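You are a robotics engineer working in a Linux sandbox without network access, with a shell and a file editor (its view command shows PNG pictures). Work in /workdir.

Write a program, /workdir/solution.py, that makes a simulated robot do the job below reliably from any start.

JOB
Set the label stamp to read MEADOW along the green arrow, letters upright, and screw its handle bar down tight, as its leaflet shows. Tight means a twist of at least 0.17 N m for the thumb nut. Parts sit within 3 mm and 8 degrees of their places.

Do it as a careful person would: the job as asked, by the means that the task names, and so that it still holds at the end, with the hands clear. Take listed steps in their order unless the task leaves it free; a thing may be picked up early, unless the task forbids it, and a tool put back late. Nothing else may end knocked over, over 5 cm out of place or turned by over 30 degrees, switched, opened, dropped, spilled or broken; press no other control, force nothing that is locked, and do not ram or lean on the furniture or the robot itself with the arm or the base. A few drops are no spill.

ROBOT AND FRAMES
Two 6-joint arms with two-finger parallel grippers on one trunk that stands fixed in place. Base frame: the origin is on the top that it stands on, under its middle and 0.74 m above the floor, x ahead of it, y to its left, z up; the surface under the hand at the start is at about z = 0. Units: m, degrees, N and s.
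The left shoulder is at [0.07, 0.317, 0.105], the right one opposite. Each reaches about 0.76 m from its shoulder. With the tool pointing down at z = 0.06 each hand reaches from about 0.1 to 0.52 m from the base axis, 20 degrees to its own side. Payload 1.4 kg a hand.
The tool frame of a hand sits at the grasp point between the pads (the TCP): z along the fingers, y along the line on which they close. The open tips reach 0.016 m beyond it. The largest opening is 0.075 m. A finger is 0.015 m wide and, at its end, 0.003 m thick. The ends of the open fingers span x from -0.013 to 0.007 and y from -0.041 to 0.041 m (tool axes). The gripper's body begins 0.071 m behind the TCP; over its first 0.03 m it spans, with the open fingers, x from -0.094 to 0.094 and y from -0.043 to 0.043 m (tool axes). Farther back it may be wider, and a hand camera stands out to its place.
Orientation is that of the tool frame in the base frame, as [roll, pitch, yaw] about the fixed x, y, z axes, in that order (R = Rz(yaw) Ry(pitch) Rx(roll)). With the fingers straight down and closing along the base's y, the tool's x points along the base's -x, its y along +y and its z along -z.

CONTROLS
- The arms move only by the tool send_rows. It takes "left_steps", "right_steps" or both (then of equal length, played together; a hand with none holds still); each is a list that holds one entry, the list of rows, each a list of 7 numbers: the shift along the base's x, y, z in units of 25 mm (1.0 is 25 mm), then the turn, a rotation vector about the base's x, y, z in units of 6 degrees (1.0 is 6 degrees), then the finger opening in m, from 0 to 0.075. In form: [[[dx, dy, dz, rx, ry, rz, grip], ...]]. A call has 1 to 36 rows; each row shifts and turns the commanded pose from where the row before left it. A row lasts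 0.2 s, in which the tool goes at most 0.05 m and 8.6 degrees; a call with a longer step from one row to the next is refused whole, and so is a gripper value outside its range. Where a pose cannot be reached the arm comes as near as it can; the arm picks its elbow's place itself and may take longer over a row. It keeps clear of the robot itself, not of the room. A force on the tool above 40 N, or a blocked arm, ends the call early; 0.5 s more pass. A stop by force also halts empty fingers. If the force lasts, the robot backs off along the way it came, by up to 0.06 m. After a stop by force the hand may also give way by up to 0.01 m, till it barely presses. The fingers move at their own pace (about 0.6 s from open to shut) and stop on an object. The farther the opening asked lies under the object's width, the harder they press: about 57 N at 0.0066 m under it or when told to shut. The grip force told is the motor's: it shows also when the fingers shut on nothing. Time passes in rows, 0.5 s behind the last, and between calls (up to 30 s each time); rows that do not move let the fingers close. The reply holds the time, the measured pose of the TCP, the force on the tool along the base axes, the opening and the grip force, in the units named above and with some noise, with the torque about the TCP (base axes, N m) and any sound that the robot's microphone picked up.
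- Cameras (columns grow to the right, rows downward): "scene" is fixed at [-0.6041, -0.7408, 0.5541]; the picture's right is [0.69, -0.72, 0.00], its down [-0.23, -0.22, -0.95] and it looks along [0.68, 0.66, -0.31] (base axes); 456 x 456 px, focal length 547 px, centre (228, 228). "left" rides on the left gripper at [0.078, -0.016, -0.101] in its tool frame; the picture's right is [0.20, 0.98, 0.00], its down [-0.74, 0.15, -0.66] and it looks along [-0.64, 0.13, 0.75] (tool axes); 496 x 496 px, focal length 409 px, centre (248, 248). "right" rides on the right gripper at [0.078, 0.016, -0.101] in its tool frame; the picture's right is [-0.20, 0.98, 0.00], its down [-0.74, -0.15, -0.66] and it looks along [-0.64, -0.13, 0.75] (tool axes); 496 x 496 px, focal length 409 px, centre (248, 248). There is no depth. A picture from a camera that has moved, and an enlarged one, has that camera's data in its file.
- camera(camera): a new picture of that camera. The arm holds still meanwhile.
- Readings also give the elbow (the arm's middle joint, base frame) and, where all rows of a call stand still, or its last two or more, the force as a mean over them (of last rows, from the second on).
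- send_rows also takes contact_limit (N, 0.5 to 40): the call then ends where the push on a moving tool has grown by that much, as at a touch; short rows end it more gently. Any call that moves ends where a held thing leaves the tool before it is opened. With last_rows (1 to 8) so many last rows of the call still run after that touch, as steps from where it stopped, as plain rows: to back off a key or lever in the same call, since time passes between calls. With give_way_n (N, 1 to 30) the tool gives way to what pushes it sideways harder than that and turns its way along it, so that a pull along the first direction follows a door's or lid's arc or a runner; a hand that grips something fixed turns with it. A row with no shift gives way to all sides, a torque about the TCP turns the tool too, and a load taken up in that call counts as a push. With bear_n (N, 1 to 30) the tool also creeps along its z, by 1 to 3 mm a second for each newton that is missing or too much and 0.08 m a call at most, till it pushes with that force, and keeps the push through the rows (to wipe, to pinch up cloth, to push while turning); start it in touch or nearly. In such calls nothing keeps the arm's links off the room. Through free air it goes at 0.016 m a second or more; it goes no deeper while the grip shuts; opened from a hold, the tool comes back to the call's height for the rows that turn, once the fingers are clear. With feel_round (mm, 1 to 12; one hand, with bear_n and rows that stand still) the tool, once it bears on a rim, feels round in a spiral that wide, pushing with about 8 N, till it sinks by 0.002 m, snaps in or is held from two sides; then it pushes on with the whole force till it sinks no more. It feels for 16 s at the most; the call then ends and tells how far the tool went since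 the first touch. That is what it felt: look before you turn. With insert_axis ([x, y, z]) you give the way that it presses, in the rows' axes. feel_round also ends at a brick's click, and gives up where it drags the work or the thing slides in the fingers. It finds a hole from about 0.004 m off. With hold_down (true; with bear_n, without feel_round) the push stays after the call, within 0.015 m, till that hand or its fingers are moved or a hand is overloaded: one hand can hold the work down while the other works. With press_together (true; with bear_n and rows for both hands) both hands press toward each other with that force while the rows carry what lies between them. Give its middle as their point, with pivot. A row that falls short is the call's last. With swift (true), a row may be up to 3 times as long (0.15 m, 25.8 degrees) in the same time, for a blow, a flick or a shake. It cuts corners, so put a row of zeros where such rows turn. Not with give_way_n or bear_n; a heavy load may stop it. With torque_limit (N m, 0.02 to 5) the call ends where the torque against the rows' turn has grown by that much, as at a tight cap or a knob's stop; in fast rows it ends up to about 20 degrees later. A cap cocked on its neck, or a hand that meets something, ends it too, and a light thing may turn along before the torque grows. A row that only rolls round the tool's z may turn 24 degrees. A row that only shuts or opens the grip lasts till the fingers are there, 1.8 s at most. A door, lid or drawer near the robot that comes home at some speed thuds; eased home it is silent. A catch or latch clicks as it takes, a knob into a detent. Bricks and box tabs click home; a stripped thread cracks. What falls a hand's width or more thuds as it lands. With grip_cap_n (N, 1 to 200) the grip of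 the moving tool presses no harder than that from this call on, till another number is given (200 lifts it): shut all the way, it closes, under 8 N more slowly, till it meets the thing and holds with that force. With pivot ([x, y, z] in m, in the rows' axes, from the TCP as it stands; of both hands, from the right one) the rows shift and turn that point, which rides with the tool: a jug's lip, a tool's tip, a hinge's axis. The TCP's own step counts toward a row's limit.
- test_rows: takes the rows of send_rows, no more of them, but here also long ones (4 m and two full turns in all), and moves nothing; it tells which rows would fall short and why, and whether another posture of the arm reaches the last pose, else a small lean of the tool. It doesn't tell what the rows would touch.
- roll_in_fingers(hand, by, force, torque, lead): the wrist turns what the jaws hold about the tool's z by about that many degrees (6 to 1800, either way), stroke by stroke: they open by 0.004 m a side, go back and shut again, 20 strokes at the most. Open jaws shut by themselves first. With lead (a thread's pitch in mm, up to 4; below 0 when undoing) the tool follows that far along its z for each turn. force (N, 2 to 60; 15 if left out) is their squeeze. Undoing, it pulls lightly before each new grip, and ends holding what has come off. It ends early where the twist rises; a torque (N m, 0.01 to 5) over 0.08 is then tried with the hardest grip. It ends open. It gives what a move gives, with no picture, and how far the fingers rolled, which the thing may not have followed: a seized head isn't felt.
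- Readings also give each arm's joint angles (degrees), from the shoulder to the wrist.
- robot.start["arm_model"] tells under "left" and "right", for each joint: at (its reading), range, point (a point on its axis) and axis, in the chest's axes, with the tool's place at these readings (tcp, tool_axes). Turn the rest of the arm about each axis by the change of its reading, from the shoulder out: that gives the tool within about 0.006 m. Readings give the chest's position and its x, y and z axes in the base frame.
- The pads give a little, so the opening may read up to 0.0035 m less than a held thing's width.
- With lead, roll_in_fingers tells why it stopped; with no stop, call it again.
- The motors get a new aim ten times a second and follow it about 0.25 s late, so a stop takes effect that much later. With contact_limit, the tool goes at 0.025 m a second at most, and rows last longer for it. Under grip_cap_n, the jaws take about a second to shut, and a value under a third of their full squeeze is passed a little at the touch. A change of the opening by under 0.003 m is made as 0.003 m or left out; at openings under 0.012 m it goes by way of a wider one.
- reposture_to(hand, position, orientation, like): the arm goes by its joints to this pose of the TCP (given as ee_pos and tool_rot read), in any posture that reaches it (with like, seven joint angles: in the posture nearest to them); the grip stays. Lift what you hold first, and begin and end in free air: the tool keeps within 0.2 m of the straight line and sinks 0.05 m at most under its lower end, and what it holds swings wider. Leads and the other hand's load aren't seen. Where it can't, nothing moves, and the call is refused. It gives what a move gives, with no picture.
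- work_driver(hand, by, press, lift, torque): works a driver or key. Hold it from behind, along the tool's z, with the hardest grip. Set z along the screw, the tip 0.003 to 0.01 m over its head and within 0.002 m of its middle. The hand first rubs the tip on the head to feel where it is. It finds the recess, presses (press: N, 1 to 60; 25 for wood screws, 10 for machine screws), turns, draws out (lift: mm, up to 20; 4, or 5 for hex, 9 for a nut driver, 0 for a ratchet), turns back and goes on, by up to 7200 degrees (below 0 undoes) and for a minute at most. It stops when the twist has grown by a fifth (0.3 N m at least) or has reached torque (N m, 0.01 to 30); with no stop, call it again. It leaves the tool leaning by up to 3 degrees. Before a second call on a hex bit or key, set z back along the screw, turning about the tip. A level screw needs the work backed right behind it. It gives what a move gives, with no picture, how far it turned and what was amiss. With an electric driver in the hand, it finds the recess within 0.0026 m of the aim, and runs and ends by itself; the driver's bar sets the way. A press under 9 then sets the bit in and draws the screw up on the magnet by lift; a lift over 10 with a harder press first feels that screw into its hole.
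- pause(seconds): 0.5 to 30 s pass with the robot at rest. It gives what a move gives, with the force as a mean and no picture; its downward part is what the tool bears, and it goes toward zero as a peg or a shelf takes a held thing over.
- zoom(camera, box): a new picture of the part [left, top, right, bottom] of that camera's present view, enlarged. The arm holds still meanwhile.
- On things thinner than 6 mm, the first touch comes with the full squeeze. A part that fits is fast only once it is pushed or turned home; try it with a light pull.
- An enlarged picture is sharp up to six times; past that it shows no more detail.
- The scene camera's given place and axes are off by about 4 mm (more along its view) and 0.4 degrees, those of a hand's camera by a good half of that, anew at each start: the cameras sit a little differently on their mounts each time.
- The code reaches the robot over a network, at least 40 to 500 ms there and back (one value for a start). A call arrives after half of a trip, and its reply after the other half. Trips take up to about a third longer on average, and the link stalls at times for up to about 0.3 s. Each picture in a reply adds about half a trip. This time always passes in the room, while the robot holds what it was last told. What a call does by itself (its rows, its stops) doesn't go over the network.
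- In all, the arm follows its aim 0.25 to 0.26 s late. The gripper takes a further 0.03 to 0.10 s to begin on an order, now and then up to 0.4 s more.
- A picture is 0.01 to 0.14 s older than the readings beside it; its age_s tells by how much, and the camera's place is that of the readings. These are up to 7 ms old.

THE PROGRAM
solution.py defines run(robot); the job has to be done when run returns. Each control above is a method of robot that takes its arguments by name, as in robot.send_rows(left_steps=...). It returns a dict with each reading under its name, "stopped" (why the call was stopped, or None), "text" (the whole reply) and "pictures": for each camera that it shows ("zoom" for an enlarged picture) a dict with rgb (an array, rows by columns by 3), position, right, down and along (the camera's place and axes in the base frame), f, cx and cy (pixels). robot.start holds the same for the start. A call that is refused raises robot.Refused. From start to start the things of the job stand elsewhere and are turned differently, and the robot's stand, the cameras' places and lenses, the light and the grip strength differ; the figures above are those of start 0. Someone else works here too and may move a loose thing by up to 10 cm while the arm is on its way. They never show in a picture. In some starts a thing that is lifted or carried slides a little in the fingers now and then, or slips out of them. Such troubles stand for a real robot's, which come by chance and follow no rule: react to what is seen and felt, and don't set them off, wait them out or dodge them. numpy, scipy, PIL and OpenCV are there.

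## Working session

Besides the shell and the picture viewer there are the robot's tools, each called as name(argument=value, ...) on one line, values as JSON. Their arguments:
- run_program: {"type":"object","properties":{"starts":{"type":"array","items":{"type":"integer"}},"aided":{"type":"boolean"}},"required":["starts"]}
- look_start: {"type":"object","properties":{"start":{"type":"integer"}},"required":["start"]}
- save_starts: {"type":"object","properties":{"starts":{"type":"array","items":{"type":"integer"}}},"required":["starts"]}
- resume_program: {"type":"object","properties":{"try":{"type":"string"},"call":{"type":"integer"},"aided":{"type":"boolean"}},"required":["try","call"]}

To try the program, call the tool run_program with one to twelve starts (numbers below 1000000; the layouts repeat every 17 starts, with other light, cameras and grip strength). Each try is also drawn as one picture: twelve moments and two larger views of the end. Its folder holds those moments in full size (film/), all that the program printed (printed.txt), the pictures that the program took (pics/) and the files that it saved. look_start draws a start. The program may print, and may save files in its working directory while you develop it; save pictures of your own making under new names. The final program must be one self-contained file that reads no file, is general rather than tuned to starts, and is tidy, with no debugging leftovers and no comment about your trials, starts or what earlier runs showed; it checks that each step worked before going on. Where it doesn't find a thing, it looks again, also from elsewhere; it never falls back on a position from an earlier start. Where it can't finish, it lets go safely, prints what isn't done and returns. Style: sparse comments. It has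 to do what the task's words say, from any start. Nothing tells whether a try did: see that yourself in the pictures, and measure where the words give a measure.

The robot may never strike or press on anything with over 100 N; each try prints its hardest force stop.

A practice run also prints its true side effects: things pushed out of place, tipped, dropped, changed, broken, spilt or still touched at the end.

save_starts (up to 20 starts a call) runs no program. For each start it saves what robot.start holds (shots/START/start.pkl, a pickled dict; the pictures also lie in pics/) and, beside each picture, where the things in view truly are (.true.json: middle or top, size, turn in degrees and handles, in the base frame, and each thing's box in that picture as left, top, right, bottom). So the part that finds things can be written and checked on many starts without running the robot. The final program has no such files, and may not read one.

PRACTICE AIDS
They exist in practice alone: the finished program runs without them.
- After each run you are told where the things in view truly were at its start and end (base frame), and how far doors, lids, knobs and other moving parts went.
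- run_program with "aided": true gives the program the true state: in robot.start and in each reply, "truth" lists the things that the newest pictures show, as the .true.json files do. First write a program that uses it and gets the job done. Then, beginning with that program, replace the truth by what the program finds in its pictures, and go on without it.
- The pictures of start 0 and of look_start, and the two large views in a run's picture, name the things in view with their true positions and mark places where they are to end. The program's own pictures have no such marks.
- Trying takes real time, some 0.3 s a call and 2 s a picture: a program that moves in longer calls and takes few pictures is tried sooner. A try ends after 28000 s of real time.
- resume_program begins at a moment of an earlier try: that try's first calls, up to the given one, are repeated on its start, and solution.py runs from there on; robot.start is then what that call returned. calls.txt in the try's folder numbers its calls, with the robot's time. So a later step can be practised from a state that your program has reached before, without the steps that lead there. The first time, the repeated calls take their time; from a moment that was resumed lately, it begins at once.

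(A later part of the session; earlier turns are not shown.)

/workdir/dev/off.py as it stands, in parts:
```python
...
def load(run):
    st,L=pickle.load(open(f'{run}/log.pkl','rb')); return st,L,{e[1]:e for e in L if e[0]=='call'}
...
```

View /workdir/start0/pics/000_scene.png

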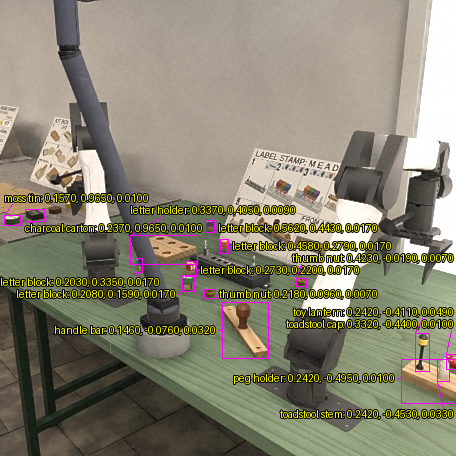

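```bash
cd /workdir; cat > /tmp/l.py <<'E'
import json,glob,numpy as np
for s in range(17):
    T=[]
    for f in ('scene','left','right'):
        for t in json.load(open(f'shots/{s}/pics/000_{f}.true.json'))['things']:
            if not any(u['name']==t['name'] and u['centre']==t['centre'] for u in T): T.append(t)
    own=('letter block','thumb nut','handle bar','stamp frame','letter holder','stamp leaflet')
    f=[t for t in T if t['name']=='stamp frame']
    print(s,'frame',[(np.round(t['centre'][:2],2).tolist(),round(t['yaw'])) for t in f],'|',[(t['name'],np.round(t['centre'],2).tolist(),round(t['size'][2],2)) for t in T if t['name'] not in own and np.hypot(t['centre'][0],abs(t['centre'][1])-.317)<.62])
E
python3 /tmp/l.py; ls runs/012_start2 | head -30; cat dev/x2.py; git -C /workdir status 2>/dev/null | head -2
```

```text
0 frame [] | [('toadstool cap', [0.33, -0.44, 0.01], 0.02), ('toy lantern', [0.24, -0.41, 0.05], 0.08), ('toadstool stem', [0.24, -0.45, 0.03], 0.05), ('peg holder', [0.24, -0.5, 0.01], 0.02)]
1 frame [([0.35, 0.06], -90)] | [('toy lantern', [0.24, -0.51, 0.05], 0.08), ('toadstool cap', [0.33, -0.54, 0.01], 0.02), ('toadstool stem', [0.24, -0.55, 0.03], 0.05), ('toadstool cap', [0.38, -0.6, 0.01], 0.02)]
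2 frame [([0.35, -0.04], -90)] | [('toy lantern', [0.24, -0.61, 0.05], 0.08)]
3 frame [([0.35, -0.04], -90)] | [('toadstool cap', [0.33, -0.64, 0.01], 0.02), ('toadstool cap', [0.38, -0.7, 0.01], 0.02), ('peg holder', [0.24, -0.7, 0.01], 0.02)]
4 frame [([0.35, -0.09], -90)] | [('toy lantern', [0.24, -0.66, 0.05], 0.08), ('toadstool cap', [0.33, -0.69, 0.01], 0.02), ('toadstool stem', [0.24, -0.7, 0.03], 0.05)]
5 frame [([0.3, 0.06], -90)] | []
6 frame [([0.35, -0.14], -90)] | []
7 frame [([0.35, -0.09], -90)] | [('toy lantern', [0.24, -0.66, 0.05], 0.08), ('toadstool cap', [0.33, -0.69, 0.01], 0.02), ('toadstool stem', [0.24, -0.7, 0.03], 0.05)]
8 frame [([0.3, 0.01], -90)] | [('toy lantern', [0.19, -0.56, 0.05], 0.08), ('toadstool stem', [0.19, -0.6, 0.03], 0.05), ('peg holder', [0.19, -0.64, 0.01], 0.02)]
9 frame [([0.35, -0.09], -90)] | [('toadstool stem', [0.24, -0.7, 0.03], 0.05)]
10 frame [([0.35, -0.04], -90)] | []
11 frame [([0.35, 0.06], -90)] | [('toy lantern', [0.24, -0.51, 0.05], 0.08), ('toadstool cap', [0.33, -0.54, 0.01], 0.02), ('toadstool stem', [0.24, -0.55, 0.03], 0.05), ('peg holder', [0.24, -0.6, 0.01], 0.02)]
12 frame [([0.35, -0.14], -90)] | [('coir tablet', [0.32, 0.67, 0.01], 0.02), ('charcoal carton', [0.24, 0.66, 0.01], 0.02)]
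13 frame [([0.35, -0.09], -90)] | [('toy lantern', [0.24, -0.66, 0.05], 0.08), ('toadstool cap', [0.33, -0.69, 0.01], 0.02), ('plant feed carton', [0.39, 0.72, 0.01], 0.02), ('toadstool stem', [0.24, -0.7, 0.03], 0.05)]
14 frame [([0.42, -0.13], -45)] | []
15 frame [([0.35, -0.09], -90)] | [('toy lantern', [0.24, -0.66, 0.05], 0.08), ('plant feed carton', [0.39, 0.72, 0.01], 0.02), ('coir tablet', [0.32, 0.72, 0.01], 0.02)]
16 frame [([0.35, 0.06], -90)] | [('toy lantern', [0.24, -0.51, 0.05], 0.08)]
calls.txt
film
film.png
pics
printed.txt
solution.py
def tr(robot):
    for t in robot.truth or []:
        if t['name'] in('thumb nut','handle bar'): say('   truth',{k:v for k,v in t.items() if k not in('box','size')})
def run(robot):
    robot=Proxy(robot); job=Job(robot)
    try:
        from_truth(job,robot.start['truth']); calib(job)
        job.set_bar(); say('SEATED bar',job.bar.seated)
        for nut,x in zip(job.nuts,(-85,85)):
            places=np.array([pose(rz(a),np.array([x,0,STUD_TOP])*MM) for a in range(0,360,15)])
            arm,place=job.fetch(nut,places,0.008)
            T=job.line_up(arm,place,0.015,0.4*MM)
            job.push(arm,T,1.0*MM); say(robot.last['text'])
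            v=arm.see(); job.check_hold(arm,v); tr(robot)
            for k in range(8):
                r=arm.note(robot.roll_in_fingers(hand=arm.hand,by=720,force=15,lead=1.0,torque=0.25)); say(r['text'])
                v=arm.see(); job.close_up(arm,v,carry(inv(arm.mount),TIP/2),0.03); tr(robot)
                if r['stopped']: break
            arm.aim=None; job.release(arm); arm.see(); tr(robot)
    except Exception: print(traceback.format_exc())
    for a in job.arms: say(a.hand,job.belief.x[a.part],a.lag,a.trim)
    dump()
```

```bash
cd /workdir; tail -30 runs/011_start2/solution.py | cut -c1-260; echo ------; head -c 2500 runs/011_start2/printed.txt; echo; echo -----; grep -n "cmd" runs/012_start2/printed.txt | cut -c1-150 | sed -n '28,56p'; grep -h "truth\|(\[" runs/012_start2/printed.txt | cut -c1-100 | tail -22
```

```text
            A,B=K.fk(S['aim']),K.fk(aim); d=aim[5]-S['aim'][5]
            if per:
                n=int(abs(d)/per)+1; rows+=[[0,0,0,*(A[:3,2]*-d/n/6).tolist(),g]]*n
            else: rows.append(np.r_[(B-A)[:3,3]/.025,unrot(B[:3,:3]@A[:3,:3].T)/DEG/6,g].tolist())
            S['aim']=aim
        r=robot.send_rows(right_steps=[rows],**o); q=rq(r); S['q']=q
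        say('q',q,'lag',S['aim']-q,'p',r[h+'_ee_pos'],'F',r[h+'_contact_force'],'T',r[h+'_wrist_torque'],'w',r[h+'_grip_width'],r[h+'_grasp_force'],r.get('sound',''),[l for l in r['text'].split('\n') if 'sound' in l or 'heard' in l])
        return r
    def reaim():
        S['aim']=S['q'].copy(); T=K.fk(S['aim'])
        r=robot.reposture_to(hand=h,position=T[:3,3].tolist(),orientation=Rotation.from_matrix(T[:3,:3]).as_euler('xyz',degrees=True).tolist()); S['q']=rq(r); say('reaim',S['q']-S['aim'])
    try:
        S['q']=rq(robot.start); reaim(); q0=S['aim'].copy(); at=lambda r:np.r_[q0[:5],r]
        say(q0,nut())
        go([(at(-100),0,23)]); say(nut())
        for k in range(16):
            go([(at(-100),.032,0),(at(100),.032,23)])
            go([(at(100),0,0)],grip_cap_n=10)
            r=go([(at(-100),0,23)],torque_limit=0.1); say(nut())
            if r['stopped']: say(r['text']); break
        reaim(); r0=S['aim'][5]
        go([(at(r0),.032,0)]); go([(at(100),.032,23)])
        r0=100
        for F in (10,20,35,57):
            go([(at(r0),.032,0)]); go([(at(r0),0,0)],grip_cap_n=F); say('GRIP',F)
            for k in range(12):
                r0-=3; go([(at(r0),0,23)])
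                if k%3==2: say(nut())
            r0=S['q'][5]; go([(at(r0),0,23)]); say(nut())
    except Exception: print(traceback.format_exc())
------
[1 249s] reaim [-0.09 -0.01  0.12 -0.09  0.11  0.09]
[2 249s] [ 38.73  10.6   11.59 -26.45   2.24  96.92] [([0.352, -0.126, 0.071], -151.0)]
[3 252s] q [ 23.64  13.76   8.28 -25.53   2.44 -78.67] lag [ 15.09  -3.16   3.31  -0.92  -0.2  -21.33] p [0.3498, -0.1184, 0.0866] F [1.5, -0.8, 2.0] T [0.05, -0.11, 0.02] w 0.024 27.9  []
[4 252s] [([0.352, -0.125, 0.07], 14.0)]
[5 255s] q [ 38.14  11.5   11.02 -26.     1.95  93.95] lag [ 0.59 -0.9   0.57 -0.45  0.29  6.05] p [0.3507, -0.1203, 0.0841] F [2.4, 0.7, -0.8] T [0.03, 0.0, 0.02] w 0.0318 0.0  []
[6 257s] q [ 38.28  11.35  11.6  -26.37   2.    99.51] lag [ 0.45 -0.75 -0.01 -0.08  0.24  0.49] p [0.3522, -0.1172, 0.0826] F [2.7, 1.0, 0.0] T [0.01, -0.01, -0.08] w 0.0238 11.7  []
[7 260s] q [ 24.    14.26   8.52 -25.58   2.88 -79.13] lag [ 14.73  -3.66   3.07  -0.87  -0.65 -20.87] p [0.3474, -0.1157, 0.0832] F [2.9, 0.1, 0.3] T [0.08, -0.1, 0.04] w 0.0238 11.4  []
[8 260s] [([0.352, -0.125, 0.069], 180.0)]
[9 264s] q [ 38.15  11.46  11.03 -26.06   1.87  94.14] lag [ 0.58 -0.86  0.56 -0.39  0.37  5.86] p [0.3511, -0.1202, 0.0844] F [2.5, 0.9, 1.5] T [-0.01, -0.02, 0.0] w 0.0318 0.0  []
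[10 265s] q [ 38.23  11.31  11.41 -26.17   1.8   99.48] lag [ 0.5  -0.71  0.18 -0.28  0.44  0.52] p [0.3528, -0.1179, 0.0838] F [1.9, 0.4, 1.2] T [-0.08, 0.11, -0.03] w 0.0243 14.1  []
[11 269s] q [ 24.18  14.25   8.33 -25.41   2.85 -79.81] lag [ 14.55  -3.65   3.26  -1.04  -0.62 -20.19] p [0.3475, -0.1145, 0.0841] F [2.1, 1.3, 1.2] T [-0.01, -0.01, 0.04] w 0.0242 11.3  []
[12 269s] [([0.352, -0.126, 0.069], -4.0)]
[13 272s] q [ 38.27  11.5   11.29 -26.11   1.7   96.65] lag [ 0.46 -0.9   0.31 -0.34  0.54  3.35] p [0.3516, -0.1193, 0.0832] F [2.6, 1.9, -0.2] T [0.0, 0.01, -0.02] w 0.0322 0.0  []
[14 274s] q [ 38.4   11.41  11.65 -26.41   1.78  99.41] lag [ 0.33 -0.81 -0.06 -0.04  0.46  0.59] p [0.3521, -0.1172, 0.0822] F [2.9, 1.1, 0.3] T [-0.02, 0.02, -0.04] w 0.0243 13.4  []
[15 277s] q [ 24.    14.43   8.43 -25.45   3.02 -79.63] lag [ 14.73  -3.83   3.16  -1.    -0.78 -20.37] p [0.3474, -0.1152, 0.0828] F [1.6, -0.1, 0.7] T [0.03, -0.04, 0.02] w 0.0242 11.8  []
[16 277s] [([0.352, -0.125, 0.068], 177.0)]
[17 281s] q [ 38.07  11.42  11.09 -26.09   1.77  94.12] lag [ 0.66 -0.82  0.5  -0.36  0.47  5.88] p [0.3514, -0.1209, 0.0844] F [2.0, 0.9, 1.7] T [-0.03, -0.04, -0.01] w 0.032 0.1  []
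[18 283s] q [ 38.17  11.39  11.24 -26.09   1.71  99.64] lag [ 0.56 -0.79  0.35 -0.36  0.53  0.36] p [0.3536, -0.118, 0.0842] F [2.8, 0.0, 0.9] T 
-----
38:[36 400s] cmd -45.5 got -51.2 F [-2.1, -3.0, -0.7] T [0.01, -0.05, 0.21] w 0.0237 17.5 []
40:[38 402s] cmd -43.0 got -48.9 F [-1.9, -1.7, -0.2] T [-0.03, -0.03, 0.22] w 0.0238 18.7 []
41:[39 403s] cmd -40.5 got -46.0 F [-1.6, -2.7, 0.2] T [-0.03, -0.07, 0.18] w 0.0238 18.6 []
42:[40 405s] cmd -38.0 got -43.3 F [-3.4, -2.6, 0.3] T [-0.03, 0.0, 0.19] w 0.0238 17.6 []
44:[42 407s] cmd -46.0 got -47.8 F [-0.9, 0.2, 0.3] T [0.04, 0.04, -0.09] w 0.0235 16.6 []
46:[44 410s] cmd -46.0 got -48.5 F [-0.9, -1.7, -0.2] T [0.02, -0.02, -0.04] w 0.0325 0.1 []
47:[45 412s] cmd -46.0 got -48.7 F [-0.8, -1.6, 0.5] T [-0.01, -0.03, -0.03] w 0.023 32.9 []
49:[46 414s] cmd -43.5 got -48.3 F [-1.8, -2.0, 0.5] T [0.0, -0.07, 0.12] w 0.023 33.7 []
50:[47 415s] cmd -41.0 got -46.8 F [-0.4, -2.4, 0.7] T [0.03, 0.0, 0.23] w 0.023 33.3 []
51:[48 417s] cmd -38.5 got -42.7 F [-3.0, -2.4, 0.2] T [0.04, -0.06, 0.0] w 0.0221 32.2 []
53:[50 420s] cmd -36.0 got -40.5 F [-2.4, -2.7, 0.4] T [-0.01, -0.01, 0.04] w 0.0211 34.1 []
54:[51 422s] cmd -33.5 got -38.5 F [-3.7, -2.5, 0.7] T [-0.05, -0.09, 0.16] w 0.021 33.4 []
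56:[52 424s] cmd -31.0 got -35.0 F [-0.8, -0.2, -0.5] T [0.0, -0.02, 0.03] w 0.0 45.8 ['stopped in row 4 (right hand): the held thing left the tool; t
58:[54 426s] cmd -28.5 got -33.2 F [-0.8, -0.5, -0.1] T [0.01, 0.04, 0.06] w 0.0 45.9 []
59:[55 428s] cmd -26.0 got -31.1 F [-2.0, -0.2, -0.3] T [0.0, -0.06, 0.01] w 0.0 46.1 []
60:[56 429s] cmd -23.5 got -28.6 F [-1.6, -0.6, -1.1] T [0.0, -0.04, 0.01] w 0.0 46.3 []
62:[58 431s] cmd -21.0 got -26.0 F [-1.9, -0.7, -0.9] T [-0.03, -0.05, 0.02] w 0.0 45.9 []
63:[59 433s] cmd -18.5 got -23.5 F [-0.8, -0.3, -0.7] T [-0.03, 0.0, 0.02] w 0.0 45.6 []
64:[60 435s] cmd -16.0 got -21.0 F [-1.0, 0.7, -0.8] T [-0.02, 0.0, 0.04] w 0.0 45.5 []
66:[62 437s] cmd -24.0 got -27.1 F [-1.2, -0.7, -0.1] T [-0.01, 0.0, -0.05] w 0.0 45.7 []
68:[64 439s] cmd -24.0 got -27.2 F [-3.3, -2.4, -1.9] T [-0.02, -0.06, -0.03] w 0.032 0.1 []
69:[65 441s] cmd -24.0 got -27.4 F [-1.6, -1.8, -1.8] T [-0.02, -0.01, 0.0] w 0.0 45.7 []
71:[66 443s] cmd -21.5 got -26.3 F [-1.6, -0.8, -0.5] T [0.0, -0.02, 0.01] w 0.0 47.0 []
72:[67 444s] cmd -19.0 got -24.0 F [-1.3, -0.9, -0.9] T [0.01, 0.0, 0.03] w 0.0 46.4 []
73:[68 446s] cmd -16.5 got -21.5 F [-2.6, -1.4, -0.8] T [-0.02, 0.0, 0.0] w 0.0 45.8 []
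75:[70 448s] cmd -14.0 got -19.0 F [-2.6, -1.7, -0.7] T [-0.02, 0.05, 0.01] w 0.0 45.4 []
76:[71 450s] cmd -11.5 got -16.5 F [-3.4, -1.4, -1.4] T [0.02, -0.03, 0.0] w 0.0 46.1 []
77:[72 451s] cmd -9.0 got -13.9 F [-1.3, 0.0, -0.2] T [-0.04, -0.04, 0.01] w 0.0 46.9 []
79:[74 453s] cmd -6.5 got -11.9 F [-1.9, -0.9, -0.9] T [-0.02, 0.0, 0.02] w 0.0 46.4 []
[1 0s] [([0.353, -0.125, 0.065], -157.0)]
[9 361s] [([0.351, -0.125, 0.065], -161.0)]
[13 366s] [([0.351, -0.124, 0.066], -164.0)]
[17 372s] [([0.351, -0.124, 0.066], -165.0)]
[21 377s] [([0.351, -0.124, 0.068], -165.0)]
[23 379s] [([0.352, -0.124, 0.068], -161.0)]
[29 389s] [([0.351, -0.124, 0.065], -162.0)]
[33 394s] [([0.351, -0.124, 0.065], -166.0)]
[37 400s] [([0.351, -0.124, 0.064], -170.0)]
[41 405s] [([0.351, -0.125, 0.064], -171.0)]
[43 407s] [([0.353, -0.124, 0.064], -171.0)]
[49 417s] [([0.352, -0.125, 0.064], -172.0)]
[53 424s] [([0.353, -0.124, 0.064], -172.0)]
[57 429s] [([0.353, -0.124, 0.064], -172.0)]
[61 435s] [([0.353, -0.124, 0.064], -172.0)]
[63 437s] [([0.353, -0.124, 0.064], -172.0)]
[69 446s] [([0.353, -0.124, 0.064], -172.0)]
[73 451s] [([0.353, -0.124, 0.064], -172.0)]
[77 456s] [([0.353, -0.124, 0.064], -172.0)]
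[81 462s] [([0.353, -0.124, 0.064], -172.0)]
[83 464s] [([0.353, -0.124, 0.064], -172.0)]
```

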